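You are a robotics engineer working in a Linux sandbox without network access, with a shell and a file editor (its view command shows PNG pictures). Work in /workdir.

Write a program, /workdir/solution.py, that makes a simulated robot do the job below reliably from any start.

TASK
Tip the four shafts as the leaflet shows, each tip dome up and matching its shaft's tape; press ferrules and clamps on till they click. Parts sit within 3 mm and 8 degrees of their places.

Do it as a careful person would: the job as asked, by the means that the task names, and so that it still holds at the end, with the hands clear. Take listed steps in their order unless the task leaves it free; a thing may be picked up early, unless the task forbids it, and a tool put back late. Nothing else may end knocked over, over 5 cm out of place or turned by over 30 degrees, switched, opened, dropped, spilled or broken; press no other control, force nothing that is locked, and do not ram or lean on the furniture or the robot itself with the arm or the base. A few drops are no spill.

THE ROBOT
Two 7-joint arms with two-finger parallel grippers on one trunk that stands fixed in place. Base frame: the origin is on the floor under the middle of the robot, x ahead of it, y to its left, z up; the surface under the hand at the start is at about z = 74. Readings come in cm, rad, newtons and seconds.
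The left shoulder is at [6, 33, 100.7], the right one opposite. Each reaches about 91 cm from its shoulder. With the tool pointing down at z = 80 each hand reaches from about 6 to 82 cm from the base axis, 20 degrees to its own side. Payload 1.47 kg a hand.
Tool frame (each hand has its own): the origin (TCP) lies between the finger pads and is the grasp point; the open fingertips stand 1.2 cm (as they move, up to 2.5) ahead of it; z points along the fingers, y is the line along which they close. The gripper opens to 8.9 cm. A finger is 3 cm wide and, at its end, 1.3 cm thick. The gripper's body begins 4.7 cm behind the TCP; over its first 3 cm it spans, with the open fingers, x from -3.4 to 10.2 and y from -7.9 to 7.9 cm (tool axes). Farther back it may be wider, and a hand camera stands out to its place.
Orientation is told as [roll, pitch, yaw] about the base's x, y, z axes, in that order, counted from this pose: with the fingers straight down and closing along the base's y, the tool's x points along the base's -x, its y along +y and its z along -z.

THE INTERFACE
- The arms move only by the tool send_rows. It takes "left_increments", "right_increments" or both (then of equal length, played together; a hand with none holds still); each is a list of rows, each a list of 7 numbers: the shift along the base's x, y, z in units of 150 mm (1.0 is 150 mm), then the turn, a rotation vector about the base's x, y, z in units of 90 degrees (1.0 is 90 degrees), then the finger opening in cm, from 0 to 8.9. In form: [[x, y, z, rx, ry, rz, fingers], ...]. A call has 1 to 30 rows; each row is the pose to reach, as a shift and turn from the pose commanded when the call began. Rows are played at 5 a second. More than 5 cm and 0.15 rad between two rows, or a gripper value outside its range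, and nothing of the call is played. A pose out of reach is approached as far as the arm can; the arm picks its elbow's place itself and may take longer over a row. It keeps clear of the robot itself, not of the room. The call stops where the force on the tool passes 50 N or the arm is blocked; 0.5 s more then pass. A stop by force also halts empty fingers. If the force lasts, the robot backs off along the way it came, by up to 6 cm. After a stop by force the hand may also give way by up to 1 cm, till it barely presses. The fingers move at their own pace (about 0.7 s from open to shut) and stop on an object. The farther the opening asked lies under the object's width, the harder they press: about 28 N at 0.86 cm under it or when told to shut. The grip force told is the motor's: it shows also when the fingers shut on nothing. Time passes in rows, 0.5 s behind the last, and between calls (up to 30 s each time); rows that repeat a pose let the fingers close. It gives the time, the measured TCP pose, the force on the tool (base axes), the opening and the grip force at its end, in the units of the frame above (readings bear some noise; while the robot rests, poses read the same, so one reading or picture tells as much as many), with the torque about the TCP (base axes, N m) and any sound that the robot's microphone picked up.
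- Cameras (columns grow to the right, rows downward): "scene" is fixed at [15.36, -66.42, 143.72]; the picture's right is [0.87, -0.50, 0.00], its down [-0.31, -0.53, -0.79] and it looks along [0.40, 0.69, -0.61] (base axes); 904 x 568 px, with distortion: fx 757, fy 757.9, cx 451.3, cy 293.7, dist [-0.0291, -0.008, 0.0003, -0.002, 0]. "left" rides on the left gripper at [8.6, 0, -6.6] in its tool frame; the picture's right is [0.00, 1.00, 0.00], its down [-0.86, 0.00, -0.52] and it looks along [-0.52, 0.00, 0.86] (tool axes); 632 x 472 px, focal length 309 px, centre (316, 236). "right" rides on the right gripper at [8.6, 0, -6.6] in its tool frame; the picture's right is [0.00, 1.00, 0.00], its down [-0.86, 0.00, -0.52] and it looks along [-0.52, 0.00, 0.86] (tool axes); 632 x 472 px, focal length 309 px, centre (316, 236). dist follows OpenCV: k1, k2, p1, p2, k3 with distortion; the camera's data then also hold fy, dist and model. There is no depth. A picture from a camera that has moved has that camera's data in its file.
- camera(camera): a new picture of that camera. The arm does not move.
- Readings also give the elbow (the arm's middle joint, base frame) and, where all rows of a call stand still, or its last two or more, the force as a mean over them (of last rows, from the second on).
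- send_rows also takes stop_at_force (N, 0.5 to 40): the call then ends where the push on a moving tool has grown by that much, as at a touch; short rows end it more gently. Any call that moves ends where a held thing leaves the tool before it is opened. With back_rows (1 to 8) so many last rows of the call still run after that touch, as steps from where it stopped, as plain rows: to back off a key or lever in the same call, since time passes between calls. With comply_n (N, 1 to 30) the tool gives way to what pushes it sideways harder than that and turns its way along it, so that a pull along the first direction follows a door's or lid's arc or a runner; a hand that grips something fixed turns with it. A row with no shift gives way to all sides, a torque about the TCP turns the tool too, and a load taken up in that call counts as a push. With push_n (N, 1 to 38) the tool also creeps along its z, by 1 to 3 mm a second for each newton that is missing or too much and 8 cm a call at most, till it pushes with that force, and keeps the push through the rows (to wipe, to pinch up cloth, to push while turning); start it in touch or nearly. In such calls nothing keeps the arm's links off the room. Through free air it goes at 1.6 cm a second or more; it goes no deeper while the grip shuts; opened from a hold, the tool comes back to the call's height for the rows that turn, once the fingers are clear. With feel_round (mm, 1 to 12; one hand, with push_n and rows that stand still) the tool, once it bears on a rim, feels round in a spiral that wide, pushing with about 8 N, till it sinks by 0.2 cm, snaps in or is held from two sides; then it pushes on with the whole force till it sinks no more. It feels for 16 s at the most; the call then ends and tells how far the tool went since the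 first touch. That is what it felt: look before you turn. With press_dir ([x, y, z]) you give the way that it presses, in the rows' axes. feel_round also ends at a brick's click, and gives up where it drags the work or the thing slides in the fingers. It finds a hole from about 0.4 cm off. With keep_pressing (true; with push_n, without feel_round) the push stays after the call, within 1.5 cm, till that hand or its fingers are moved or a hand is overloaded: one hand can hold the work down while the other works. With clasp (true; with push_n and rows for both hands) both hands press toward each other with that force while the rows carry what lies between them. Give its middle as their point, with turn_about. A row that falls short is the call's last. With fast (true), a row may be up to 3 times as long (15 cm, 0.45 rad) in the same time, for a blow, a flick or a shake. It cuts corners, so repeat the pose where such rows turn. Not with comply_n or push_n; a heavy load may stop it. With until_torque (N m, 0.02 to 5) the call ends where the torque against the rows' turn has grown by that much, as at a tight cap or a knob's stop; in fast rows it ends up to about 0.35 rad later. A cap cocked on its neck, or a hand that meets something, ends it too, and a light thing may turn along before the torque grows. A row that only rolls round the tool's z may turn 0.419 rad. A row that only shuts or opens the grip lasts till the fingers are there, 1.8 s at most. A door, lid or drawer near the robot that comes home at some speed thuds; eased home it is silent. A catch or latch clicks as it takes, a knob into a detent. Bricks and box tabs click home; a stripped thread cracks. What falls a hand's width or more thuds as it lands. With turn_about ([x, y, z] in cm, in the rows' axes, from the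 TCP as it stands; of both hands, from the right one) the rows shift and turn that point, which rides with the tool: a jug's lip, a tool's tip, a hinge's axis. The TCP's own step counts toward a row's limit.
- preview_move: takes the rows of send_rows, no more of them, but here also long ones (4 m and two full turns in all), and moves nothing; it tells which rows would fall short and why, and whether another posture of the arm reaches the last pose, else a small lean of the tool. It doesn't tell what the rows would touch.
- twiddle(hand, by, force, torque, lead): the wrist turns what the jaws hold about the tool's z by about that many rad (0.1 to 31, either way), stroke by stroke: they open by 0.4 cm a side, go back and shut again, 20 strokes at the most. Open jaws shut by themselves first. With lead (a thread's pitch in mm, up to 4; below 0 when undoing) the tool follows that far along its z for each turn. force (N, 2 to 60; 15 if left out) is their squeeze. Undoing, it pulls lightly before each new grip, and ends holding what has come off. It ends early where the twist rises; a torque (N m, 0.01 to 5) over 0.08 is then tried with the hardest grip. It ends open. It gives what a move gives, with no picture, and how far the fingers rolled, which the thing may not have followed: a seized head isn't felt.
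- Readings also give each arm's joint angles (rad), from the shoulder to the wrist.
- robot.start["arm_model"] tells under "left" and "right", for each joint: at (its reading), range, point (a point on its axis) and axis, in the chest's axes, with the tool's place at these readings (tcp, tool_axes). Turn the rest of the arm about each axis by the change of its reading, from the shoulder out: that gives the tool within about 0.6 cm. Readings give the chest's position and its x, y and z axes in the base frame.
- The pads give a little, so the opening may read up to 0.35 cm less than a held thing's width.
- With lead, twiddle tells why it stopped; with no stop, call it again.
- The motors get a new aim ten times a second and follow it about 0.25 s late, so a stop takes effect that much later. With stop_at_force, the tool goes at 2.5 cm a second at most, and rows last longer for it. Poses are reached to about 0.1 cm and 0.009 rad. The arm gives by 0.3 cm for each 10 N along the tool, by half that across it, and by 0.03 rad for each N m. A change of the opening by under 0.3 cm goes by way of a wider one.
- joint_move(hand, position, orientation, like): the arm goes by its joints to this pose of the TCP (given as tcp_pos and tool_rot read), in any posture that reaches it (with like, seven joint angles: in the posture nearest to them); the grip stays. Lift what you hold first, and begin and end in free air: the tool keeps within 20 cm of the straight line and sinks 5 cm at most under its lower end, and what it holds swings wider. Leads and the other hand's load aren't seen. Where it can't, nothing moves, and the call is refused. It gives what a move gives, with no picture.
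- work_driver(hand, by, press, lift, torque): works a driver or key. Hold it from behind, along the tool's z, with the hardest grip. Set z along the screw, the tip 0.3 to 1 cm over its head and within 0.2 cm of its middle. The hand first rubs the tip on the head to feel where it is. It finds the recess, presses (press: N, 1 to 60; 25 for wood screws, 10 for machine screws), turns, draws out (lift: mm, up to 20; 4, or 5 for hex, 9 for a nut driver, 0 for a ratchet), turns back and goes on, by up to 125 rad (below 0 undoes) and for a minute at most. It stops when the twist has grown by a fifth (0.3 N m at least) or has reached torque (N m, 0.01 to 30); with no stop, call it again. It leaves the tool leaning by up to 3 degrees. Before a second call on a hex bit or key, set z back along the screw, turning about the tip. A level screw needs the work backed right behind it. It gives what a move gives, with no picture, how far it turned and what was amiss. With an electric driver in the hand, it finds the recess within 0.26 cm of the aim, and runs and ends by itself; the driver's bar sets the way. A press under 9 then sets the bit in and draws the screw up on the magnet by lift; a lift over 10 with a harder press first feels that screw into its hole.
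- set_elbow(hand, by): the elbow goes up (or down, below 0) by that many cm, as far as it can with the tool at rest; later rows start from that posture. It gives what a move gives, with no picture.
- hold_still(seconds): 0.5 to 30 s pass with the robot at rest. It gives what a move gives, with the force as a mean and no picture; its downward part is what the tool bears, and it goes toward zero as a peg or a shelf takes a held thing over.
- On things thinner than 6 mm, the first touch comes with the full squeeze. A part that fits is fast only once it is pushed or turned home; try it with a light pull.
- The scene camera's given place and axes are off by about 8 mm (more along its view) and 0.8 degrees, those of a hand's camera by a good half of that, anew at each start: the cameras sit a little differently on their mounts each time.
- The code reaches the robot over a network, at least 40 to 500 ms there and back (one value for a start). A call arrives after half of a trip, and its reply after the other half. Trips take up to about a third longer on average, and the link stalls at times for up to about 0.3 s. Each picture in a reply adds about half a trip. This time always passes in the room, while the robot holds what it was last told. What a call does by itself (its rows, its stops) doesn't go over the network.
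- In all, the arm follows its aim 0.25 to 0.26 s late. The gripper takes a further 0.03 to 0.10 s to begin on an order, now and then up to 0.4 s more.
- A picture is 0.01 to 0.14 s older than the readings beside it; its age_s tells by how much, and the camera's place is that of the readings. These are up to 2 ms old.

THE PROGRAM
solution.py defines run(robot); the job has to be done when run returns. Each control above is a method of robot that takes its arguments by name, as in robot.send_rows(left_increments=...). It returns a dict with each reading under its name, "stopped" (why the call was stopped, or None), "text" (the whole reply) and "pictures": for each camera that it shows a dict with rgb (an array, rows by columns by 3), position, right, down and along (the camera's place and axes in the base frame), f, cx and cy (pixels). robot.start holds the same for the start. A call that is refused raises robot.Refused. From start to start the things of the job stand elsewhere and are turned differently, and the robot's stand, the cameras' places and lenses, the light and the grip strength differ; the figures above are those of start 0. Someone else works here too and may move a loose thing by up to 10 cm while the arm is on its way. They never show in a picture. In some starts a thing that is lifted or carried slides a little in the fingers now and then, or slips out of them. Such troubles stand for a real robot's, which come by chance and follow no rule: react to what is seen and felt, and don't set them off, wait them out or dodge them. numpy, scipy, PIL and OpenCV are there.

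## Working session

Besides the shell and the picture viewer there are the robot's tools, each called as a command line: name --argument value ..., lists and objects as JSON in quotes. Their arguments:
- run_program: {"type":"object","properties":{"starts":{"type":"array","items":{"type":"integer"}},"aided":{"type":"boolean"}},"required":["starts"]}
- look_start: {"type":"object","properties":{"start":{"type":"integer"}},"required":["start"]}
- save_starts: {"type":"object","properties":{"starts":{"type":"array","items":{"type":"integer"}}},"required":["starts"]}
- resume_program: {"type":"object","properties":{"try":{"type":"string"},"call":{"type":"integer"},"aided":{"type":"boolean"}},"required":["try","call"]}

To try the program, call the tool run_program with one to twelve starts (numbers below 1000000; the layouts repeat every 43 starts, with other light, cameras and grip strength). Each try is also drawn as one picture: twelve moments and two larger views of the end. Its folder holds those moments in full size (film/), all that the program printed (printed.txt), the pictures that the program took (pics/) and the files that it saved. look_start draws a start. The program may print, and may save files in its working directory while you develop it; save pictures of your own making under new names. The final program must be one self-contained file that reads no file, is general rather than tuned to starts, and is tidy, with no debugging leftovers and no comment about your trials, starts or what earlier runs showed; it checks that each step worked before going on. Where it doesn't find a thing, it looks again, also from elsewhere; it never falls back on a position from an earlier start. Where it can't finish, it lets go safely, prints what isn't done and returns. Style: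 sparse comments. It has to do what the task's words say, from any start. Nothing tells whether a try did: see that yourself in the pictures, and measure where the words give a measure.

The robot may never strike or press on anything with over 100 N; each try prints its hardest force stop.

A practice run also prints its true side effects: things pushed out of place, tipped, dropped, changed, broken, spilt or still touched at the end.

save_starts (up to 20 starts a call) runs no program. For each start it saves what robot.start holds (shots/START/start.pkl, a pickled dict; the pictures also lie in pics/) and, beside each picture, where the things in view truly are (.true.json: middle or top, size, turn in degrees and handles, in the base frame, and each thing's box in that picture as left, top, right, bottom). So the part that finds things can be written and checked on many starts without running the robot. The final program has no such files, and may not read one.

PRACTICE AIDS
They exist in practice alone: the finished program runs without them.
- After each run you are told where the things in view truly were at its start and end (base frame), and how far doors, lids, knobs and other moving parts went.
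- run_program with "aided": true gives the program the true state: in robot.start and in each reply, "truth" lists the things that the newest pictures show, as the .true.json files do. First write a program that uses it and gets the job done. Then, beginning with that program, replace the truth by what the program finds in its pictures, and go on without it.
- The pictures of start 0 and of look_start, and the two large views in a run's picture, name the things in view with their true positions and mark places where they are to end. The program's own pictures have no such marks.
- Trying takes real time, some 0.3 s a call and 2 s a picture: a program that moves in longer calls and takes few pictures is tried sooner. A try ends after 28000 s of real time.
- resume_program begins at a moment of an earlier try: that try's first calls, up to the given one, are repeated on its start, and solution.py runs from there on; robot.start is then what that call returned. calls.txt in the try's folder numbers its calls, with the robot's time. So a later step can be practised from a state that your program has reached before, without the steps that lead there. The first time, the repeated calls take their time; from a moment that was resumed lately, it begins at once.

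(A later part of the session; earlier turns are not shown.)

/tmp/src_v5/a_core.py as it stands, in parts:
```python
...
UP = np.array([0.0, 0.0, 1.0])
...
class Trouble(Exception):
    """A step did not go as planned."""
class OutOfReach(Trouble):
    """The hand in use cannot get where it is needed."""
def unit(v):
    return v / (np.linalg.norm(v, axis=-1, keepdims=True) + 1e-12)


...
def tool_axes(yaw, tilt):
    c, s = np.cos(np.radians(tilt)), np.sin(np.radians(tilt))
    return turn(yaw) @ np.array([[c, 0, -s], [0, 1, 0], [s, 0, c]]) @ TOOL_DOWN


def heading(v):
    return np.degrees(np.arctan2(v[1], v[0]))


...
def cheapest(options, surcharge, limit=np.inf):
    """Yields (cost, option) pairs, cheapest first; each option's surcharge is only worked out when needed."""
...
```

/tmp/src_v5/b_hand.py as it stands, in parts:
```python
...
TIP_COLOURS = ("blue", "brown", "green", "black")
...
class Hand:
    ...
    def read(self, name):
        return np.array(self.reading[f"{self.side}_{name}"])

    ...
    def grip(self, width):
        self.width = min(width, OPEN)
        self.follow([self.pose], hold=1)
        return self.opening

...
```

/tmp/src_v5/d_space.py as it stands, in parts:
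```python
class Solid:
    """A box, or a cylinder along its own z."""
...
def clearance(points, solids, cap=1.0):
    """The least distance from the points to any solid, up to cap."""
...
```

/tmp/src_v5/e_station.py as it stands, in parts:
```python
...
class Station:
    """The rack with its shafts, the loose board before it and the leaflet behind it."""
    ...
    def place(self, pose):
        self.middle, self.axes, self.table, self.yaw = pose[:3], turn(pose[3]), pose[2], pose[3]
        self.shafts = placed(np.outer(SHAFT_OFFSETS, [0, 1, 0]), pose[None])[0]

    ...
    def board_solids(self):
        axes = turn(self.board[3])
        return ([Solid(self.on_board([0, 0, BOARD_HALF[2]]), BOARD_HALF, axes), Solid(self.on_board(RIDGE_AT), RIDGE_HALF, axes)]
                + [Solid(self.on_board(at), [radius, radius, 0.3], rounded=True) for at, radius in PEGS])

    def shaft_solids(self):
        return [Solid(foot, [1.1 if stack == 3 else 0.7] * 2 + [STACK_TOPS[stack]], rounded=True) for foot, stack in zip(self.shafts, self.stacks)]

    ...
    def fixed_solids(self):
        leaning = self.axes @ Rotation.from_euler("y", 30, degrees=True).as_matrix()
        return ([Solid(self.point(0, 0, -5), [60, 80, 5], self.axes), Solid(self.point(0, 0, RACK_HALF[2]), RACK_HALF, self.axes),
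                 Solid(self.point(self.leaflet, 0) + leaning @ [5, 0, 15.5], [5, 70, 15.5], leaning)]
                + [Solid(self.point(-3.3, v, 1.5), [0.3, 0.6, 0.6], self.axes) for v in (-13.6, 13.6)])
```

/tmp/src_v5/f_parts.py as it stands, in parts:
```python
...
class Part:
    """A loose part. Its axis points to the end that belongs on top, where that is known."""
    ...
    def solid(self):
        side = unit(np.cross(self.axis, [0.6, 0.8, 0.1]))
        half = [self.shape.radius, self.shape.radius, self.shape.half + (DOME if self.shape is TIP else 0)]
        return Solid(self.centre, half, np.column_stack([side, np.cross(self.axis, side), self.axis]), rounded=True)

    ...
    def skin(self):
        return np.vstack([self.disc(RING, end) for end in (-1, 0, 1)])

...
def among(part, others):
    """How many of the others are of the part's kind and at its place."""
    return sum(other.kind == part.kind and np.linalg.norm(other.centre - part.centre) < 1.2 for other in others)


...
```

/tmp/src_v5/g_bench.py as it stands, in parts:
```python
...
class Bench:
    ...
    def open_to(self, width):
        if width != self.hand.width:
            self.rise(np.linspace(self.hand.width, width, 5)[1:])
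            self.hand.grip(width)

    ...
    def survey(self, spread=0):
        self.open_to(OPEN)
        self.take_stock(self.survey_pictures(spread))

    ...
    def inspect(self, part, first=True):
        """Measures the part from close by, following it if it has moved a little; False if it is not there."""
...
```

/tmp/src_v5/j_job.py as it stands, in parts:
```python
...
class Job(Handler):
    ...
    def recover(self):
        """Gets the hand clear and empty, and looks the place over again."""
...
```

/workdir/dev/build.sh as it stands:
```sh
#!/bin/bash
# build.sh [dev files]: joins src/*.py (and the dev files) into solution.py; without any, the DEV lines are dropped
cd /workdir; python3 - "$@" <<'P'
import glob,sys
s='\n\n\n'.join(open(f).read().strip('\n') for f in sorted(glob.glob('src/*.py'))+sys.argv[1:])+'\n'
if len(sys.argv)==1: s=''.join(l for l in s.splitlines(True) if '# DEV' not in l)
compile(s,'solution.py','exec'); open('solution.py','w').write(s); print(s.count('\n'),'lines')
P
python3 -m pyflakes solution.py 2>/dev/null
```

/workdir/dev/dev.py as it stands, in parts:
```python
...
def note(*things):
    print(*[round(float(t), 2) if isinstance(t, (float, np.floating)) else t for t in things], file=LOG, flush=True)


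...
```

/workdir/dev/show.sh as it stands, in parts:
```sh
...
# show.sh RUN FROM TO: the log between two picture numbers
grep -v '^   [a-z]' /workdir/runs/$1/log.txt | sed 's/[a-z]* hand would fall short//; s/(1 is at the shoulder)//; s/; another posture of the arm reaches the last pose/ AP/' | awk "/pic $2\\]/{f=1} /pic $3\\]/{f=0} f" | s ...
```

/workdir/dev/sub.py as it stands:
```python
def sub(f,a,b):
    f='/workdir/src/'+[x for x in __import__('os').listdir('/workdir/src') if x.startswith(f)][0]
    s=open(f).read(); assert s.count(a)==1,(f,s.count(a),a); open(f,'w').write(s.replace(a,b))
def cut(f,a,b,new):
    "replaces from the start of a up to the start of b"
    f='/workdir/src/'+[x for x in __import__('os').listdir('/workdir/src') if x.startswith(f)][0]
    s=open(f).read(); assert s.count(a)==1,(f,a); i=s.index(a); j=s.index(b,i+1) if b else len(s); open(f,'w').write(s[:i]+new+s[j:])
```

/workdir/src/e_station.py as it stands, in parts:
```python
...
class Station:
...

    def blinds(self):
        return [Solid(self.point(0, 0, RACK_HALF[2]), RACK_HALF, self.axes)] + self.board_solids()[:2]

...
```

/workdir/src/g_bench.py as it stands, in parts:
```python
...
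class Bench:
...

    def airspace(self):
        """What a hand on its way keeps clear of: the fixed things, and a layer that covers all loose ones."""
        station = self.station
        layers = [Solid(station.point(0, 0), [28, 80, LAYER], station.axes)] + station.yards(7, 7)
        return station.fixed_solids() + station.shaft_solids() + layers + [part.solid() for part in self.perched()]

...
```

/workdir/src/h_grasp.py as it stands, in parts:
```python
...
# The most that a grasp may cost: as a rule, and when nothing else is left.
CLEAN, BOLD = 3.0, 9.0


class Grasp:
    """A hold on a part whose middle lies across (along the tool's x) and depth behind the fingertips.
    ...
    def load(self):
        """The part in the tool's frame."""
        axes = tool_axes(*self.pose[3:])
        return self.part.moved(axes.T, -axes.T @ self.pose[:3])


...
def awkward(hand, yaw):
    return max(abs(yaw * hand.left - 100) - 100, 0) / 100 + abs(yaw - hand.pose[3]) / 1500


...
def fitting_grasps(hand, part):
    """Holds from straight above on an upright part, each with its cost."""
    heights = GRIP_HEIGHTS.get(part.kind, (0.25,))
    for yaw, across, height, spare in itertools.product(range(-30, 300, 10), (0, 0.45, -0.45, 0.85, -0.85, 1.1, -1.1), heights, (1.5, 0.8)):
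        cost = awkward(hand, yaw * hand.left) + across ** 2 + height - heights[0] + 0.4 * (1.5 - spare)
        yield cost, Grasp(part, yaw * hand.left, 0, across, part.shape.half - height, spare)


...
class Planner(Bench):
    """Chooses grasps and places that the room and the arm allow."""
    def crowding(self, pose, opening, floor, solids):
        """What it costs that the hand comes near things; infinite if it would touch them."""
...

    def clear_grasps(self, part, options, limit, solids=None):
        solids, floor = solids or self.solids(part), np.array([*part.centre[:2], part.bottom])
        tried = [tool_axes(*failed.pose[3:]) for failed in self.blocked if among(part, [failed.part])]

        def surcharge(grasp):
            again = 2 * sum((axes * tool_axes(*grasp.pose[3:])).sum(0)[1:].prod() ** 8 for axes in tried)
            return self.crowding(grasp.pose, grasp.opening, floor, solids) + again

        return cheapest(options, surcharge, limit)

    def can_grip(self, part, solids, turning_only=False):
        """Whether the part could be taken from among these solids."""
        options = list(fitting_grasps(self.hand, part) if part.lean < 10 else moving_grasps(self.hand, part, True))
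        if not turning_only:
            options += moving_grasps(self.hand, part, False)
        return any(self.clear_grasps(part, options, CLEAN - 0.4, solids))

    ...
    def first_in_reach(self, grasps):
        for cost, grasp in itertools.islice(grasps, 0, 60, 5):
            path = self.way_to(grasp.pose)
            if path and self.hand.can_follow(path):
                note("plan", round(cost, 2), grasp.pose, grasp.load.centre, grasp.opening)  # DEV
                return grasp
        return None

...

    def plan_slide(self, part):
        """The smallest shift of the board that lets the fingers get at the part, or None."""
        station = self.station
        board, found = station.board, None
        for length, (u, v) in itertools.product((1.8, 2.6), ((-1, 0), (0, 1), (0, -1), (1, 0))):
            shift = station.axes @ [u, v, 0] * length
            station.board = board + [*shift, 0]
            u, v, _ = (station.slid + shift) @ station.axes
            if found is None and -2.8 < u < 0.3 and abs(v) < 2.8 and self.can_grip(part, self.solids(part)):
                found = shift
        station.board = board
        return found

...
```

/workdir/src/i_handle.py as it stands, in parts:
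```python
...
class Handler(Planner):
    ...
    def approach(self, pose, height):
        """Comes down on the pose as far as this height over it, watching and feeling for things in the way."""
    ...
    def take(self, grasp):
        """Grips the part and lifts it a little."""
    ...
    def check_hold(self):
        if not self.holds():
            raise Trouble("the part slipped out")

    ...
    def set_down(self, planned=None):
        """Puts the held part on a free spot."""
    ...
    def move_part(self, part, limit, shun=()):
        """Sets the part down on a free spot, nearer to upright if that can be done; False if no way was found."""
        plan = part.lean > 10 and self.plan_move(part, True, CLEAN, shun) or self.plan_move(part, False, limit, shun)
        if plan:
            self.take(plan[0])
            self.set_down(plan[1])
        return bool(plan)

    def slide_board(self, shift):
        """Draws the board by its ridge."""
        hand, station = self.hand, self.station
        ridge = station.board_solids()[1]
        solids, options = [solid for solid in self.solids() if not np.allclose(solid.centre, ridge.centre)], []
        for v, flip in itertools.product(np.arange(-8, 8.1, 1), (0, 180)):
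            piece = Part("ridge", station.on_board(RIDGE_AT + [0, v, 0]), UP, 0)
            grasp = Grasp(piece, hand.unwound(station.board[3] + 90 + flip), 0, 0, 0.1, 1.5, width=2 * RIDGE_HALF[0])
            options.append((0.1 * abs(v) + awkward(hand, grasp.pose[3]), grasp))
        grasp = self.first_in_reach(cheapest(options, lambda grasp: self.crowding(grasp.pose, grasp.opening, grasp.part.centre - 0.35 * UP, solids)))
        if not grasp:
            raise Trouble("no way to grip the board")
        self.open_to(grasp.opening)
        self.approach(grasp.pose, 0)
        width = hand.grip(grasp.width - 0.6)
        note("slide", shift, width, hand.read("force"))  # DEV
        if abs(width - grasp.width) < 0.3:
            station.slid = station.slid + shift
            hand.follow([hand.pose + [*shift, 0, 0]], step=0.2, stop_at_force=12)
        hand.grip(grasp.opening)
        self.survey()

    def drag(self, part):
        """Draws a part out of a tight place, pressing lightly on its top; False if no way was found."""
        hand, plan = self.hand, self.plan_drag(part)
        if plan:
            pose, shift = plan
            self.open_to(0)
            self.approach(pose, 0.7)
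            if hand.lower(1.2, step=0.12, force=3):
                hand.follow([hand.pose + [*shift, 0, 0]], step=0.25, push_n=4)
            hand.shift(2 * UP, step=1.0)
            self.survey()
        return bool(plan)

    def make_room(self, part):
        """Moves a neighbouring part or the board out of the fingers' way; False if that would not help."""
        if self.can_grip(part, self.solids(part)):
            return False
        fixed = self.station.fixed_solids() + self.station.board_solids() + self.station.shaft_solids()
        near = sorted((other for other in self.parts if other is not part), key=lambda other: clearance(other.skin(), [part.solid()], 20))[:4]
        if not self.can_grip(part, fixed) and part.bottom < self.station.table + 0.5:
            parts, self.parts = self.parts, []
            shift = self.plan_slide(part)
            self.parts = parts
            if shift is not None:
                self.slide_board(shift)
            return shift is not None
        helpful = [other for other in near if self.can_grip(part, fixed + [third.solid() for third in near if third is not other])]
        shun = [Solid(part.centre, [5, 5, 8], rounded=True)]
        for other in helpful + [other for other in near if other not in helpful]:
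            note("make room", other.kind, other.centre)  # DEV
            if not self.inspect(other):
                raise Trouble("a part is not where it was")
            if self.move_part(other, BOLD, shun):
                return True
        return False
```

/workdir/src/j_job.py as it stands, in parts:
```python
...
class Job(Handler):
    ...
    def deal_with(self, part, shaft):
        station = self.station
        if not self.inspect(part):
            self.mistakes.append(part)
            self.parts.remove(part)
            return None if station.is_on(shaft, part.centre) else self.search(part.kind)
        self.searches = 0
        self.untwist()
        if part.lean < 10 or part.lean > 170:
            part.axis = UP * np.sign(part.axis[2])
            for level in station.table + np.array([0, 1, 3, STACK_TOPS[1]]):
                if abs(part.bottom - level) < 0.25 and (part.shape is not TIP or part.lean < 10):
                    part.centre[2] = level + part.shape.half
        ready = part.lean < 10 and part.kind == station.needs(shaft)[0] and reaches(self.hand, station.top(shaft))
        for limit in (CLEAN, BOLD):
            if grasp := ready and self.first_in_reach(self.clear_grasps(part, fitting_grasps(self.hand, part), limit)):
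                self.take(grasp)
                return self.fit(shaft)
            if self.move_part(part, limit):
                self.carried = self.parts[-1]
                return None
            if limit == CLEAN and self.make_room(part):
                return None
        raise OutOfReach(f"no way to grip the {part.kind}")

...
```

```bash
cd /workdir; cp /tmp/src_v5/* src/; cat > /tmp/e.py <<'E'
exec(open('/workdir/dev/sub.py').read())
cut('h_','    def plan_slide(',None,'''    def rough_grasps(self, part):
        """Wide holds, best first, that take in the part however it lies, and any other that stands too close by."""
        hand, station, options = self.hand, self.station, []
        floor, fixed = np.array([*part.centre[:2], part.bottom]), station.solids()
        for yaw, across in itertools.product(station.yaw + hand.left * np.arange(-30, 300, 15), (0, 0.45, -0.45, 0.8, -0.8, 1.1, -1.1)):
            axes, low, high = tool_axes(yaw, 0), 0, 0
            skins = [(other.skin() - part.centre) @ axes for other in self.parts]
            spans = [span for skin in skins if len(span := skin[np.abs(skin[:, 0] + across) < 1.7, 1])]
            for _ in range(3):
                group = np.concatenate([span for span in spans if span.min() < high + GROUP and span.max() > low - GROUP])
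                low, high = group.min(), group.max()
            if high - low < 5:
                middle = Part(part.kind, part.centre + axes[:, 1] * (low + high) / 2, part.axis, 0)
                grasp = Grasp(middle, yaw, 0, across, part.centre[2] - part.bottom - 0.2, 1.0, width=high - low)
                options.append((awkward(hand, yaw) + across ** 2 + 0.5 * grasp.width + self.repetition(grasp), grasp))
        return cheapest(options, lambda grasp: max(self.crowding(grasp.pose, opening, floor, solids) for opening, solids in (
            (grasp.opening, self.solids()), (grasp.opening / 2, fixed), (0, fixed))), BOLD)

    def plan_slide(self, helps):
        """The smallest shift of the board for which helps() holds, or None."""
        station = self.station
        board, found = station.board, None
        for length, (u, v) in itertools.product((1.8, 2.6), ((-1, 0), (0, 1), (0, -1), (1, 0))):
            shift = station.axes @ [u, v, 0] * length
            station.board = board + [*shift, 0]
            u, v, _ = (station.slid + shift) @ station.axes
            if found is None and -2.8 < u < 0.3 and abs(v) < 2.8 and helps():
                found = shift
        station.board = board
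        return found
''')
sub('h_','CLEAN, BOLD = 3.0, 9.0\n','CLEAN, BOLD = 3.0, 9.0\nGROUP = 1.95\n')
cut('h_','    def clear_grasps(','    def can_grip(','''    def repetition(self, grasp):
        """What it costs that like grasps have failed at this place."""
        axes = tool_axes(*grasp.pose[3:])
        return 2 * sum((tool_axes(*failed.pose[3:]) * axes).sum(0)[1:].prod() ** 8 for failed in self.blocked if among(grasp.part, [failed.part]))

    def clear_grasps(self, part, options, limit, solids=None):
        solids, floor = solids or self.solids(part), np.array([*part.centre[:2], part.bottom])
        return cheapest(options, lambda grasp: self.crowding(grasp.pose, grasp.opening, floor, solids) + self.repetition(grasp), limit)

''')
sub('e_','''    def blinds(self):''','''    def solids(self):
        return self.fixed_solids() + self.board_solids() + self.shaft_solids()

    def blinds(self):''')
cut('g_','        station = self.station\n        return (station.fixed_solids() + station.board','    def airspace','''        return self.station.solids() + [part.solid() for part in self.parts if part is not without]

''')
cut('i_','    def slide_board(','        ridge = station','''    def slide_board(self, helps):
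        """Draws the board a little by its ridge, to where helps() holds; False if there is no such place."""
        hand, station, shift = self.hand, self.station, self.plan_slide(helps)
        if shift is None:
            return False
''')
cut('i_','''        self.survey()

    def make_room''',None,'''        self.survey()
        return True

    def make_room(self, part):
        """Moves a neighbouring part or the board out of the fingers' way; False if that would not help."""
        station, others = self.station, [other for other in self.parts if other is not part]
        if self.can_grip(part, self.solids(part)):
            return False
        if not self.can_grip(part, station.solids()):
            return part.bottom < station.table + 0.5 and self.slide_board(lambda: self.can_grip(part, station.solids()))
        near = sorted(others, key=lambda other: clearance(other.skin(), [part.solid()], 20))[:4]
        helpful = [other for other in near if self.can_grip(part, station.solids() + [third.solid() for third in near if third is not other])]
        shun = [Solid(part.centre, [5, 5, 8], rounded=True)]
        for other in helpful + [other for other in near if other not in helpful and clearance(other.skin(), shun) < 0]:
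            note("make room", other.kind, other.centre)  # DEV
            if not self.inspect(other):
                raise Trouble("a part is not where it was")
            if self.move_part(other, BOLD, shun):
                return True
        return False

    def pinch_out(self, part):
        """Lifts a part that no proper hold can reach into the open, along with what is next to it; False if no way was found."""
        hand, grasp = self.hand, self.first_in_reach(self.rough_grasps(part))
        if not grasp:
            return self.slide_board(lambda: any(self.rough_grasps(part)))
        self.blocked.append(grasp)
        self.open_to(grasp.opening)
        self.approach(grasp.pose, 0)
        while hand.width > 1 and hand.read("gripper_force") < 10:
            hand.grip(hand.width - 0.35)
            note("  pinch", hand.width, hand.opening, hand.read("gripper_force"), hand.read("force"))  # DEV
        if hand.read("gripper_force") < 6:
            raise Trouble("the grip missed")
        hand.grasp, hand.held_width, hand.snapped = grasp, hand.opening, False
        hand.shift(1.5 * UP, step=0.3, hold=3)
        self.check_hold()
        self.set_down()
        self.survey()
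        return True
''')
sub('j_','''        raise OutOfReach(f"no way to grip the {part.kind}")''','''        if not self.pinch_out(part):
            raise OutOfReach(f"no way to grip the {part.kind}")
        return None''')
E
python3 /tmp/e.py; cat > dev/pinchtest.py <<'E'
def work(self):
    global GROUP
    st, hand = self.station, self.hand
    def lying(): return next(p for p in self.parts if p.kind == "ferrule" and 45 < p.lean < 135)
    def show(): note("NOW", *[f"{p.kind} {p.centre} {p.axis} |" for p in self.parts if p.kind == "black" or p.kind == "ferrule"])
    try:
        self.slide_board(lambda: True)
        ferrule, tip = lying(), next(p for p in self.parts if p.kind == "black")
        self.inspect(ferrule), self.inspect(tip)
        tip.axis = UP
        grasp = self.first_in_reach(self.clear_grasps(tip, fitting_grasps(hand, tip), BOLD))
        self.take(grasp)
        spot = np.array([ferrule.centre[0] - 0.3, ferrule.centre[1] + 3.5, 74.34])
        self.set_down((np.array([*spot[:2], 74.34 + grasp.load.centre[2], 0, 0]), Part("black", spot, UP, 0.7)))
        self.inspect(self.parts[-1])
        show()
        GROUP, rough = 2.6, Planner.rough_grasps
        Planner.rough_grasps = lambda self, part: ((c, g) for c, g in rough(self, part) if g.width > 3 and 10 < abs((g.pose[3] + 90) % 180 - 90) < 35)
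        note("PINCH", self.pinch_out(ferrule))
    except Trouble as trouble:
        note("TROUBLE", trouble)
        self.recover()
    show()
    try:
        GROUP, ferrule = 1.95, lying()
        self.inspect(ferrule)
        Planner.rough_grasps = lambda self, part: ((c, g) for c, g in rough(self, part) if 25 < abs((g.pose[3] - heading(part.axis) + 90) % 180 - 90) < 55)
        note("PINCH", self.pinch_out(ferrule))
    except Trouble as trouble:
        note("TROUBLE", trouble)
        self.recover()
    show()


Job.work = work
E
dev/build.sh dev/dev.py dev/pinchtest.py; uptime
```

```text
2020 lines
 22:44:28 up  6:26,  0 users,  load average: 0.02, 0.26, 0.39
```

run_program --starts '[10]' --aided true

```text
start 10: the program ran to its end; ended at 335 s after 146 calls; force stops 0; side effects: none; picture: runs/027_start10/film.png
truly, at the start (base frame, cm): blue cue tip middle [41.7, -15.4, 74.4], turned -79.0 degrees; brown cue tip middle [34.0, 0.0, 75.4], turned -169.0 degrees; green cue tip middle [31.5, -14.2, 74.4], turned 45.0 degrees; black cue tip middle [26.2, 0.8, 74.4], turned 102.0 degrees; white ferrule middle [37.1, -5.1, 75.9], turned 47.0 degrees; orange tip clamp middle [36.8, -14.3, 76.3], turned -12.0 degrees; white ferrule middle [26.5, 8.5, 74.9], turned -39.0 degrees; orange tip clamp middle [45.2, 4.9, 76.3], turned -147.0 degrees; white ferrule middle [42.8, -2.2, 75.9], turned -132.0 degrees; orange tip clamp middle [34.3, 14.4, 76.3], turned 170.0 degrees; white ferrule middle [44.6, -6.2, 74.6], turned 90.0 degrees; orange tip clamp middle [28.4, 14.1, 76.3], turned 115.0 degrees; red arrow inlay middle [37.3, -23.5, 75.3], turned -86.0 degrees; brass thumb nut middle [41.3, 24.5, 74.7], turned -90.0 degrees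; black rubber wheel middle [49.3, 24.5, 74.5], turned -90.0 degrees; black rubber wheel middle [45.3, 19.3, 74.5], turned -90.0 degrees
truly, at the end (base frame, cm): blue cue tip middle [41.7, -15.4, 74.4], turned -79.0 degrees; brown cue tip middle [32.2, 0.0, 75.4], turned -169.0 degrees; green cue tip middle [31.5, -14.2, 74.4], turned 45.0 degrees; black cue tip middle [45.0, -2.6, 74.4], turned 102.0 degrees; white ferrule middle [35.3, -5.1, 75.9], turned 47.0 degrees; orange tip clamp middle [36.8, -14.3, 76.3], turned -12.0 degrees; white ferrule middle [26.5, 8.5, 74.9], turned -39.0 degrees; orange tip clamp middle [45.2, 4.9, 76.3], turned -147.0 degrees; white ferrule middle [41.0, -2.2, 75.9], turned -132.0 degrees; orange tip clamp middle [34.3, 14.4, 76.3], turned 170.0 degrees; white ferrule middle [44.6, -6.2, 74.6], turned 90.0 degrees; orange tip clamp middle [28.4, 14.1, 76.3], turned 115.0 degrees; purple diamond inlay middle [32.8, -46.9, 75.3], turned 100.0 degrees; black bar inlay middle [32.8, -52.1, 75.3], turned -1.0 degrees; black dot inlay middle [32.8, -41.7, 75.3], turned 87.0 degrees; red dot inlay middle [37.3, -49.5, 75.3], turned 82.0 degrees
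Not done: the shaft with the black tape lacks its ferrule, tip, clamp; the shaft with the green tape lacks its ferrule, tip, clamp; the shaft with the brown tape lacks its ferrule, tip, clamp; the shaft with the blue tape lacks its ferrule, tip, clamp
```

```bash
cd /workdir; grep -h "NOW\|PINCH\|pinch\|^plan\|TROUBLE\|set down\|heard\|slide" runs/027_*/log.txt | cut -c1-260
```

```text
plan 0.3 [ 31.22  -3.04  77.74 -89.98   0.  ] [0.   0.   2.39] 2.7
slide [-1.8 -0.   0. ] 1.06 [-0.4 -0.2  0.2]
plan 0.85 [25.39  0.87 76.68  0.    0.  ] [-0.85  0.    2.41] 2.85
  set down True [ 0.   -0.   -0.09  0.    0.  ]
NOW ferrule [44.62 -6.13 74.54] [1.   0.03 0.04] | ferrule [26.52  8.45 74.94] [-0.02 -0.01 -1.  ] | ferrule [41.02 -2.2  75.93] [ 0.02  0.01 -1.  ] | ferrule [35.33 -5.08 75.93] [-0.   -0.01  1.  ] | black [45.1  -2.62 74.29] [-0.06  0.02  1.  ] |
PINCH False
NOW ferrule [44.62 -6.13 74.54] [1.   0.03 0.04] | ferrule [26.52  8.45 74.94] [-0.02 -0.01 -1.  ] | ferrule [41.02 -2.2  75.93] [ 0.02  0.01 -1.  ] | ferrule [35.33 -5.08 75.93] [-0.   -0.01  1.  ] | black [45.1  -2.62 74.29] [-0.06  0.02  1.  ] |
PINCH False
NOW ferrule [44.51 -6.11 74.6 ] [1.   0.   0.04] | ferrule [26.52  8.45 74.94] [-0.02 -0.01 -1.  ] | ferrule [41.02 -2.2  75.93] [ 0.02  0.01 -1.  ] | ferrule [35.33 -5.08 75.93] [-0.   -0.01  1.  ] | black [45.1  -2.62 74.29] [-0.06  0.02  1.  ] |
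```

```bash
cd /workdir; cat > /tmp/t.py <<'E'
exec(open('/workdir/dev/load.py').read())
class R:
    start={f'{s}_{k}':v for s in('left','right') for k,v in dict(tcp_pos=[40,0,90],tool_rot=[0,0,0],width=8.9).items()}
def case(x,parts,slid=0):
    j=Job(R()); j.hand=j.hands[0]; st=j.station=Station(np.array([x,0,74.]),0); st.leaflet=11.4; st.tapes=list(TIP_COLOURS); st.stacks=[1,1,1,0]
    st.board[0]-=slid; st.slid=np.array([-slid,0,0.])
    j.parts=[Part(k,np.array(c,float),unit(np.array(a,float)),.7) for k,c,a in parts]; p=j.parts[0]
    t=time.time(); L=list(j.rough_grasps(p)); print(len(L),round(time.time()-t,1),[(round(c,2),g.pose,round(g.opening,1)) for c,g in L[:3]])
    t=time.time(); print(' slide',j.plan_slide(lambda:any(j.rough_grasps(p))),round(time.time()-t,1))
P=[('ferrule',[49.95,8.05,74.64],[-.83,.55,0]),('green',[50.25,9.95,74.34],UP),('clamp',[43.8,14.3,76.3],UP),('clamp',[41.3,14,75.03],[0,1,0]),('brown',[49.3,-1.9,74.34],UP)]
case(54.3,P); case(54.3,P,1.8); case(54.3,P[1::-1]+P[2:],1.8)
P=[('ferrule',[44.6,-6.13,74.64],[1,0,0]),('black',[45.1,-2.62,74.34],UP),('ferrule',[41,-2.2,75.93],UP)]
case(49.3,P,1.8); GROUP=2.6; case(49.3,P,1.8)
E
OMP_NUM_THREADS=1 python3 /tmp/t.py
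```

```text
0 1.1 []
 slide [-1.8  0.   0. ] 0.7
6 0.8 [(np.float64(2.68), array([49.15,  8.81, 76.62,  0.  ,  0.  ]), np.float64(4.6)), (np.float64(2.8), array([  49.15,    8.81,   76.62, -180.  ,    0.  ]), np.float64(4.6)), (np.float64(2.91), array([49.5 ,  8.81, 76.62,  0.  ,  0.  ]), np.float64(4.6))]
 slide [0.  1.8 0. ] 0.7
4 0.8 [(np.float64(3.2), array([49.45,  8.81, 76.62,  0.  ,  0.  ]), np.float64(4.6)), (np.float64(3.25), array([49.15,  8.81, 76.62,  0.  ,  0.  ]), np.float64(4.6)), (np.float64(3.32), array([  49.45,    8.81,   76.62, -180.  ,    0.  ]), np.float64(4.6))]
 slide [0.  1.8 0. ] 0.8
7 0.6 [(np.float64(1.21), array([44.15, -6.13, 76.69,  0.  ,  0.  ]), np.float64(2.3)), (np.float64(1.33), array([  44.15,   -6.13,   76.69, -180.  ,    0.  ]), np.float64(2.3)), (np.float64(1.65), array([43.8 , -6.13, 76.69,  0.  ,  0.  ]), np.float64(2.3))]
 slide [0.  1.8 0. ] 0.3
5 0.6 [(np.float64(2.83), array([44.15, -4.36, 76.49,  0.  ,  0.  ]), np.float64(5.8)), (np.float64(2.95), array([  44.15,   -4.36,   76.49, -180.  ,    0.  ]), np.float64(5.8)), (np.float64(3.27), array([43.8 , -4.36, 76.49,  0.  ,  0.  ]), np.float64(5.8))]
 slide [0.  1.8 0. ] 0.8
```

```bash
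cd /workdir; sed -i 's/ if g.width > 3 and 10 < abs((g.pose\[3\] + 90) % 180 - 90) < 35)/ if g.width > 3)/' dev/pinchtest.py; dev/build.sh dev/dev.py dev/pinchtest.py
```

```text
2020 lines
```

run_program --starts '[10]' --aided true

```text
start 10: the program ran to its end; ended at 521 s after 236 calls; force stops 0; side effects: none; picture: runs/028_start10/film.png
truly, at the start (base frame, cm): blue cue tip middle [41.7, -15.4, 74.4], turned -79.0 degrees; brown cue tip middle [34.0, 0.0, 75.4], turned -169.0 degrees; green cue tip middle [31.5, -14.2, 74.4], turned 45.0 degrees; black cue tip middle [26.2, 0.8, 74.4], turned 102.0 degrees; white ferrule middle [37.1, -5.1, 75.9], turned 47.0 degrees; orange tip clamp middle [36.8, -14.3, 76.3], turned -12.0 degrees; white ferrule middle [26.5, 8.5, 74.9], turned -39.0 degrees; orange tip clamp middle [45.2, 4.9, 76.3], turned -147.0 degrees; white ferrule middle [42.8, -2.2, 75.9], turned -132.0 degrees; orange tip clamp middle [34.3, 14.4, 76.3], turned 170.0 degrees; white ferrule middle [44.6, -6.2, 74.6], turned 90.0 degrees; orange tip clamp middle [28.4, 14.1, 76.3], turned 115.0 degrees; red arrow inlay middle [37.3, -23.5, 75.3], turned -86.0 degrees; brass thumb nut middle [41.3, 24.5, 74.7], turned -90.0 degrees; black rubber wheel middle [49.3, 24.5, 74.5], turned -90.0 degrees; black rubber wheel middle [45.3, 19.3, 74.5], turned -90.0 degrees
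truly, at the end (base frame, cm): blue cue tip middle [41.7, -15.4, 74.4], turned -79.0 degrees; brown cue tip middle [32.2, 1.8, 75.4], turned -169.0 degrees; green cue tip middle [31.5, -14.2, 74.4], turned 45.0 degrees; black cue tip middle [36.1, 6.6, 75.4], turned -78.0 degrees; white ferrule middle [35.3, -3.3, 75.9], turned 47.0 degrees; orange tip clamp middle [36.8, -14.3, 76.3], turned -12.0 degrees; white ferrule middle [26.5, 8.5, 74.9], turned -39.0 degrees; orange tip clamp middle [45.2, 4.9, 76.3], turned -147.0 degrees; white ferrule middle [41.0, -0.4, 75.9], turned -132.0 degrees; orange tip clamp middle [34.3, 14.4, 76.3], turned 170.0 degrees; white ferrule middle [36.7, 8.0, 75.7], turned -91.0 degrees; orange tip clamp middle [28.4, 14.1, 76.3], turned 115.0 degrees; purple diamond inlay middle [32.8, -46.9, 75.3], turned 100.0 degrees; black bar inlay middle [32.8, -52.1, 75.3], turned -1.0 degrees; black dot inlay middle [32.8, -41.7, 75.3], turned 87.0 degrees; red dot inlay middle [37.3, -49.5, 75.3], turned 82.0 degrees
Not done: the shaft with the black tape lacks its ferrule, tip, clamp; the shaft with the green tape lacks its ferrule, tip, clamp; the shaft with the brown tape lacks its ferrule, tip, clamp; the shaft with the blue tape lacks its ferrule, tip, clamp
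```

```bash
cd /workdir; grep -h "NOW\|PINCH\|pinch\|^plan\|TROUBLE\|set down\|heard\|slide" runs/028_*/log.txt | cut -c1-260
```

```text
plan 0.3 [ 31.22  -3.06  77.74 -89.96   0.  ] [0.   0.   2.39] 2.7
slide [-1.8 -0.   0. ] 1.08 [ 0.   0.  -1.2]
plan 0.95 [25.42  0.84 76.83  0.    0.  ] [-0.85  0.    2.41] 2.85
  set down True [0.01 0.02 0.05 0.   0.  ]
NOW ferrule [44.6  -6.17 74.71] [1.   0.02 0.05] | ferrule [26.49  8.44 74.92] [-0.    0.02  1.  ] | ferrule [41.   -2.22 75.91] [ 0.02  0.02 -1.  ] | ferrule [35.31 -5.13 75.9 ] [ 0.01  0.   -1.  ] | black [45.24 -2.61 74.46] [-0.07  0.    1.  ] |
plan 2.92 [  44.15   -4.38   76.5  -179.87    0.  ] [0.45 0.   1.8 ] 5.88
  pinch 5.53 5.57 0.0 [-0.7  0.2  0. ]
  pinch 5.18 5.17 0.0 [-0.4 -0.1  0.2]
  pinch 4.83 4.84 0.1 [-1.  -0.7  0.8]
  pinch 4.48 4.46 0.1 [ 0.2  0.1 -0.8]
  pinch 4.13 4.17 0.0 [0.7 0.  1.2]
  pinch 3.78 3.79 0.0 [ 0.4 -0.8  0. ]
  pinch 3.43 3.46 0.1 [0.2 0.  0.4]
  pinch 3.08 3.06 0.7 [-0.2  0.1  0.8]
  pinch 2.73 2.76 0.2 [ 0.  -0.3  0.2]
  pinch 2.38 2.58 5.8 [-1.   0.2  1.1]
  pinch 2.03 2.56 13.6 [ 0.  -0.2  0.1]
  set down True [-0.    0.03  0.12  0.    0.  ]
PINCH True
NOW black [36.07  4.8  75.26] [-0.02 -0.02  1.  ] | ferrule [26.5   8.48 74.86] [ 0.01 -0.01 -1.  ] | ferrule [41.01 -2.2  75.88] [-0.02  0.    1.  ] | ferrule [36.68  6.11 75.65] [-1.    0.02 -0.04] | ferrule [35.32 -5.1  75.88] [ 0.01  0.01 -1.  ] |
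plan 0.32 [ 29.47  -3.05  77.74 -89.83   0.  ] [0.   0.   2.39] 2.7
slide [-0.   1.8  0. ] 1.1 [-0.9  0.6 -0.5]
PINCH True
NOW black [36.06  6.58 75.25] [-0.01 -0.01  1.  ] | ferrule [26.45  8.45 74.86] [-0.01 -0.   -1.  ] | ferrule [40.99 -0.45 75.86] [ 0. -0. -1.] | ferrule [36.67  7.91 75.64] [ 1.   -0.03  0.05] | ferrule [35.28 -3.34 75.85] [-0.   -0.01  1.  ] |
```

```bash
cd /workdir; uptime; cat > /tmp/e.py <<'E'
exec(open('/workdir/dev/sub.py').read())
sub('h_','GROUP = 1.95\n','')
sub('h_','if span.min() < high + GROUP and span.max() > low - GROUP]','if span.min() < high + 1.95 and span.max() > low - 1.95]')
sub('i_','''    def slide_board(self, helps):
        """Draws the board a little by its ridge, to where helps() holds; False if there is no such place."""
        hand, station, shift = self.hand, self.station, self.plan_slide(helps)
''','''    def slide_board(self, part, helps):
        """Draws the board by its ridge a little away from a part beside it, to where helps() holds; False if there is no such place."""
        hand, station = self.hand, self.station
        shift = self.plan_slide(helps) if part.bottom < station.table + 0.5 else None
''')
sub('i_','return part.bottom < station.table + 0.5 and self.slide_board(lambda: self.can_grip(part, station.solids()))','return self.slide_board(part, lambda: self.can_grip(part, station.solids()))')
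sub('i_','return self.slide_board(lambda: any(','return self.slide_board(part, lambda: any(')
E
python3 /tmp/e.py; dev/build.sh dev/dev.py; cat src/i_handle.py | sed -n 100,190p; echo; awk '/===== 2 3/{f=1} f' runs/025_start24/log.txt | grep -v "^   [a-z]\|  shafts\|  intruder\|  colour\|top votes\|^aim\|  load\|\[pic" | sed 's/[a-z]* hand would fall short//' | cut -c1-150 | awk '/preview/{n++; if(n%6!=1) next} 1' | head -40
```

```text
 23:24:06 up  7:06,  0 users,  load average: 0.00, 0.08, 0.18
1983 lines
        raise Trouble("no place to set the part down")

    def move_part(self, part, limit, shun=()):
        """Sets the part down on a free spot, nearer to upright if that can be done; False if no way was found."""
        plan = part.lean > 10 and self.plan_move(part, True, CLEAN, shun) or self.plan_move(part, False, limit, shun)
        if plan:
            self.take(plan[0])
            self.set_down(plan[1])
        return bool(plan)

    def slide_board(self, part, helps):
        """Draws the board by its ridge a little away from a part beside it, to where helps() holds; False if there is no such place."""
        hand, station = self.hand, self.station
        shift = self.plan_slide(helps) if part.bottom < station.table + 0.5 else None
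        if shift is None:
            return False
        ridge = station.board_solids()[1]
        solids, options = [solid for solid in self.solids() if not np.allclose(solid.centre, ridge.centre)], []
        for v, flip in itertools.product(np.arange(-8, 8.1, 1), (0, 180)):
            piece = Part("ridge", station.on_board(RIDGE_AT + [0, v, 0]), UP, 0)
            grasp = Grasp(piece, hand.unwound(station.board[3] + 90 + flip), 0, 0, 0.1, 1.5, width=2 * RIDGE_HALF[0])
            options.append((0.1 * abs(v) + awkward(hand, grasp.pose[3]), grasp))
        grasp = self.first_in_reach(cheapest(options, lambda grasp: self.crowding(grasp.pose, grasp.opening, grasp.part.centre - 0.35 * UP, solids)))
        if not grasp:
            raise Trouble("no way to grip the board")
        self.open_to(grasp.opening)
        self.approach(grasp.pose, 0)
        width = hand.grip(grasp.width - 0.6)
        note("slide", shift, width, hand.read("force"))  # DEV
        if abs(width - grasp.width) < 0.3:
            station.slid = station.slid + shift
            hand.follow([hand.pose + [*shift, 0, 0]], step=0.2, stop_at_force=12)
        hand.grip(grasp.opening)
        self.survey()
        return True

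    def make_room(self, part):
        """Moves a neighbouring part or the board out of the fingers' way; False if that would not help."""
        station, others = self.station, [other for other in self.parts if other is not part]
        if self.can_grip(part, self.solids(part)):
            return False
        if not self.can_grip(part, station.solids()):
            return self.slide_board(part, lambda: self.can_grip(part, station.solids()))
        near = sorted(others, key=lambda other: clearance(other.skin(), [part.solid()], 20))[:4]
        helpful = [other for other in near if self.can_grip(part, station.solids() + [third.solid() for third in near if third is not other])]
        shun = [Solid(part.centre, [5, 5, 8], rounded=True)]
        for other in helpful + [other for other in near if other not in helpful and clearance(other.skin(), shun) < 0]:
            note("make room", other.kind, other.centre)  # DEV
            if not self.inspect(other):
                raise Trouble("a part is not where it was")
            if self.move_part(other, BOLD, shun):
                return True
        return False

    def pinch_out(self, part):
        """Lifts a part that no proper hold can reach into the open, along with what is next to it; False if no way was found."""
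        hand, grasp = self.hand, self.first_in_reach(self.rough_grasps(part))
        if not grasp:
            return self.slide_board(part, lambda: any(self.rough_grasps(part)))
        self.blocked.append(grasp)
        self.open_to(grasp.opening)
        self.approach(grasp.pose, 0)
        while hand.width > 1 and hand.read("gripper_force") < 10:
            hand.grip(hand.width - 0.35)
            note("  pinch", hand.width, hand.opening, hand.read("gripper_force"), hand.read("force"))  # DEV
        if hand.read("gripper_force") < 6:
            raise Trouble("the grip missed")
        hand.grasp, hand.held_width, hand.snapped = grasp, hand.opening, False
        hand.shift(1.5 * UP, step=0.3, hold=3)
        self.check_hold()
        self.set_down()
        self.survey()
        return True

===== 2 3 908.1
ready left [-0.14  0.23  0.32 -0.09 -0.06  0.15] [1.09 1.1  1.19] 8 [44.35 -5.01 74.  ] 0.47 [31.   -5.06 74.   -0.22]
stock ['black', 'green', 'brown', 'blue'] 11.4 [31.01 -5.06 74.   -0.22] 0 missing ['clamp'] 
===== 2 3 943.6
stock ['black', 'green', 'brown', 'blue'] 11.4 [31.03 -5.05 74.   -0.25] 0 missing ['clamp'] 
===== 2 3 994.3
stock ['black', 'green', 'brown', 'blue'] 11.4 [31.08 -5.06 74.   -0.21] 0 missing [] 
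===== 2 3 1037.5
  preview [ 22.67 -25.75  85.1   75.    20.  ] : row 2, 3 (row 2: the arm would meet the other arm; short by 1.4 cm and 0.122 rad; no clear posture re
  preview [ 23.47 -26.44  86.39  15.    10.  ] : row 2, 3, 4, 5 (row 2: the arm would meet the other arm; short by 0.5 cm and 0.576 rad; no clear post
REACH no way to look at the clamp
===== 2 3 1055.9
  preview [ 23.47 -26.44  86.39  15.    10.  ] : row 2, 3, 4, 5 (row 2: the arm would meet the other arm; short by 0.5 cm and 0.593 rad; no clear post
REACH no way to look at the clamp
===== 2 3 1058.6
  preview [ 23.47 -26.44  86.39  15.    10.  ] : row 2, 3, 4, 5 (row 2: the arm would meet the other arm; short by 0.5 cm and 0.593 rad; no clear post
REACH no way to look at the clamp
===== 2 3 1061.3
  preview [ 23.47 -26.44  86.39  15.    10.  ] : row 2, 3, 4, 5 (row 2: the arm would meet the other arm; short by 0.5 cm and 0.593 rad; no clear post
REACH no way to look at the clamp
===== 2 3 1064.0
inspect 3 clamp [ 22.43 -26.58  76.1 ] [ 0.03 -0.02  1.  ] 2 0.54 True <orange [22.4, -26.6, 76.3] 0>
  preview [  22.43  -26.58   79.5  -100.      0.  ] : row 4, 5, 6 (row 4: the arm would meet the robot's body; short by 0.1 cm and 0.192 rad; another 
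  preview [  22.2   -26.97   79.5  -120.      0.  ] : row 5, 6 (row 5: the arm would meet the robot's body; short by 3.0 cm and 0.052 rad; another pos
plan move False 5.24 [  23.9   -26.18   79.56 -165.     25.  ] [0.  0.  3.6] gap 2.66 0 [  34.21   -3.64   80.56 -120.     25.  ] [33.45 -4.96 77.3 ] 
hover [0.3  0.08 0.  ] 0.43 [ 0.23  0.08 -0.01] <orange [22.4, -26.6, 76.3] 0>
  grip 2.09 16.2 [ 0.   0.7 -0.7] 0.14
  rows {'stop_at_force': 4} 1154.3 [34.11 -3.7  80.56] [0.2 0.7 0.4] [' row 7 : asked']
  set down True [-0.01  0.01 -0.    0.    0.  ]
===== 2 3 1159.4
untwist 10 [-1.68 -0.32  2.48  2.    0.09  1.31 -0.3 ]
inspect 3 clamp [33.4  -5.12 77.19] [-0. -0.  1.] 0 0.53 True <orange [33.4, -5.1, 77.3] 0>
plan 0.0 [  33.4    -5.12   80.5  -180.      0.  ] [0.  0.  3.2] 3.56
hover [0.14 0.08 0.  ] 0.44 [0.1  0.06 0.02] <orange [33.4, -5.1, 77.3] 0>
  grip 2.07 15.5 [ 0.2 -0.3 -0.3] -0.08
  tip on shaft [-0.02 -0.01  0.  ] 0.57 <blue [44.3, 5.5, 82.1] 0>
CLAMP first 1.6
  rows {'stop_at_force': 5} 1216.6 [44.22  5.49 84.43] [-1.5 -0.4  0.5] ['heard: snap', ' row 10 : asked']
  rows {'push_n': 12} 1218.0 [44.22  5.5  84.43] [-2.1 -5.8 13.8] []
CLAMP end 3.5 True
```

```bash
cd /workdir; grep -v "^   [a-z]\|  shafts\|  intruder\|  colour\|top votes\|^aim\|  load" runs/025_start13/log.txt | sed 's/[a-z]* hand would fall short//; s/^ *\(\[pic [0-9]*\] \[[^]]*\]\).*/\1/' | awk '/===== 0 0/{f=1} /===== 0 1/{f=0} /===== 1 0 739/{f=1} /TROUBLE/{print; exit} f' | cut -c1-170 | head -70
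```

```text
===== 0 0 55.9
[pic 14] [  67.96    1.65   87.89 -105.    -15.  ]
  preview [  68.83    4.9    82.73 -285.     20.  ] : row 3, 4, 5 (row 3: the arm is stretched; short by 0.4 cm and 0.314 rad; another posture of the arm reaches the last
[pic 15] [  66.29    4.54   87.89 -195.    -15.  ]
  preview [  68.83    4.9    82.73 -285.     20.  ] : row 2 (row 2: the arm is stretched; short by 0.4 cm and 0.157 rad; another posture of the arm reaches the last pose)
  preview [69.44  4.43 82.73 30.   20.  ] : row 3, 4 (row 3: the arm is stretched; short by 0.4 cm and 0.297 rad; another posture of the arm reaches the last pose)
  preview [ 69.54   3.67  82.73 -15.    20.  ] : row 3, 4, 5 (row 3: the arm is stretched; short by 0.5 cm and 0.279 rad; another posture of the arm reaches the last pose
  preview [69.54  4.19 82.73 15.   20.  ] : row 3, 4 (row 3: the arm is stretched; short by 0.5 cm and 0.332 rad; another posture of the arm reaches the last pose)
  preview [69.57  3.93 82.73  0.   20.  ] : row 3, 4 (row 3: the arm is stretched; short by 0.5 cm and 0.297 rad; another posture of the arm reaches the last pose)
REACH no way to look at the ferrule
===== 0 0 94.0
[pic 16] [  67.29    7.41   87.84 -165.    -15.  ]
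  preview [70.44  8.52 82.68 30.   20.  ] : row 3, 4, 5 (row 3: the arm is stretched; short by 1.0 cm and 0.89 rad; another posture of the arm reaches the last pose)
  preview [70.54  8.28 82.68 15.   20.  ] : row 3, 4, 5 (row 3: the arm is stretched; short by 1.0 cm and 0.82 rad; another posture of the arm reaches the last pose)
[pic 17] [  68.39    5.97   87.84 -120.    -15.  ]
  preview [70.44  8.52 82.68 30.   20.  ] : row 2, 3, 4 (row 2: the arm is stretched; short by 0.7 cm and 0.401 rad; another posture of the arm reaches the last pose)
  preview [70.54  8.28 82.68 15.   20.  ] : row 2, 3, 4 (row 2: the arm is stretched; short by 0.6 cm and 0.367 rad; another posture of the arm reaches the last pose)
REACH no way to look at the ferrule
===== 0 0 102.3
[pic 18] [  40.9     5.35   82.7  -120.     20.  ]
[pic 19] [ 42.27   5.71  82.7  -30.    20.  ]
untwist 10 [ 1.64  0.48 -0.76  2.04 -0.03  0.69 -1.65]
[pic 20] [  40.54    6.71   82.7  -210.     20.  ]
inspect 3 ferrule [41.52  6.19 74.92] [0.   0.01 1.  ] 1 0.59 True <white [41.4, 6.3, 74.9] 0>
plan 0.02 [  41.52    6.19   77.34 -190.      0.  ] [0.   0.   2.41] 2.78
[pic 21] [  41.52    6.19   83.38 -190.      0.  ]
[pic 22] [  41.52    6.19   78.96 -190.      0.  ]
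hover [0.06 0.02 0.  ] 0.39 [-0.06 -0.04 -0.02] <white [41.4, 6.3, 74.9] 0>
  grip 1.28 18.8 [ 0.  -0.2 -0.9] -0.08
[pic 23] [ 64.3  -10.58  85.76   0.02   0.  ]
[pic 24] [ 64.06 -10.4   85.17   0.02   0.  ]
  rows {'stop_at_force': 4} 165.1 [ 64.09 -10.58  84.35] [2.  0.5 1.5] [' row 6 : asked']
  rows {'push_n': 12, 'feel_round': 4} 168.5 [ 64.17 -10.55  82.94] [ 0.8 -0.8  0.1] ['the right tool went since the first touch: [0.12, -0.03, -1.29]', 'heard: snap', ' 
  rows {'push_n': 12} 170.0 [ 64.18 -10.54  82.92] [-5.1 -3.5 13.2] []
===== 1 0 739.9
  preview [ 54.42   6.35  83.09 -60.    20.  ] : row 2 (row 2: the arm is stretched; short by 1.7 cm and 0.017 rad; another posture of the arm reaches the last pose)
[pic 85] [ 54.63   6.51  83.09 -45.    20.  ]
untwist 10 [-1.69 -0.93  2.22  1.5   0.41  0.99 -1.79]
  preview [  52.92    7.22   83.09 -180.     20.  ] : row 3, 4 (row 3: the arm is stretched; short by 3.7 cm and 0.279 rad; another posture of the arm reaches the last po
  preview [  52.96    7.48   83.09 -195.     20.  ] : row 3 (row 3: the arm is stretched; short by 3.0 cm and 0.262 rad; another posture of the arm reaches the last pose)
  preview [  52.97    6.67   84.38 -150.     10.  ] : row 3 (row 3: the arm is stretched; short by 0.9 cm and 0.035 rad; another posture of the arm reaches the last pose)
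  preview [  52.87    6.93   84.38 -165.     10.  ] : row 3 (row 3: the arm is stretched; short by 1.0 cm and 0.052 rad; another posture of the arm reaches the last pose)
TROUBLE a move was stopped: out of reach
```

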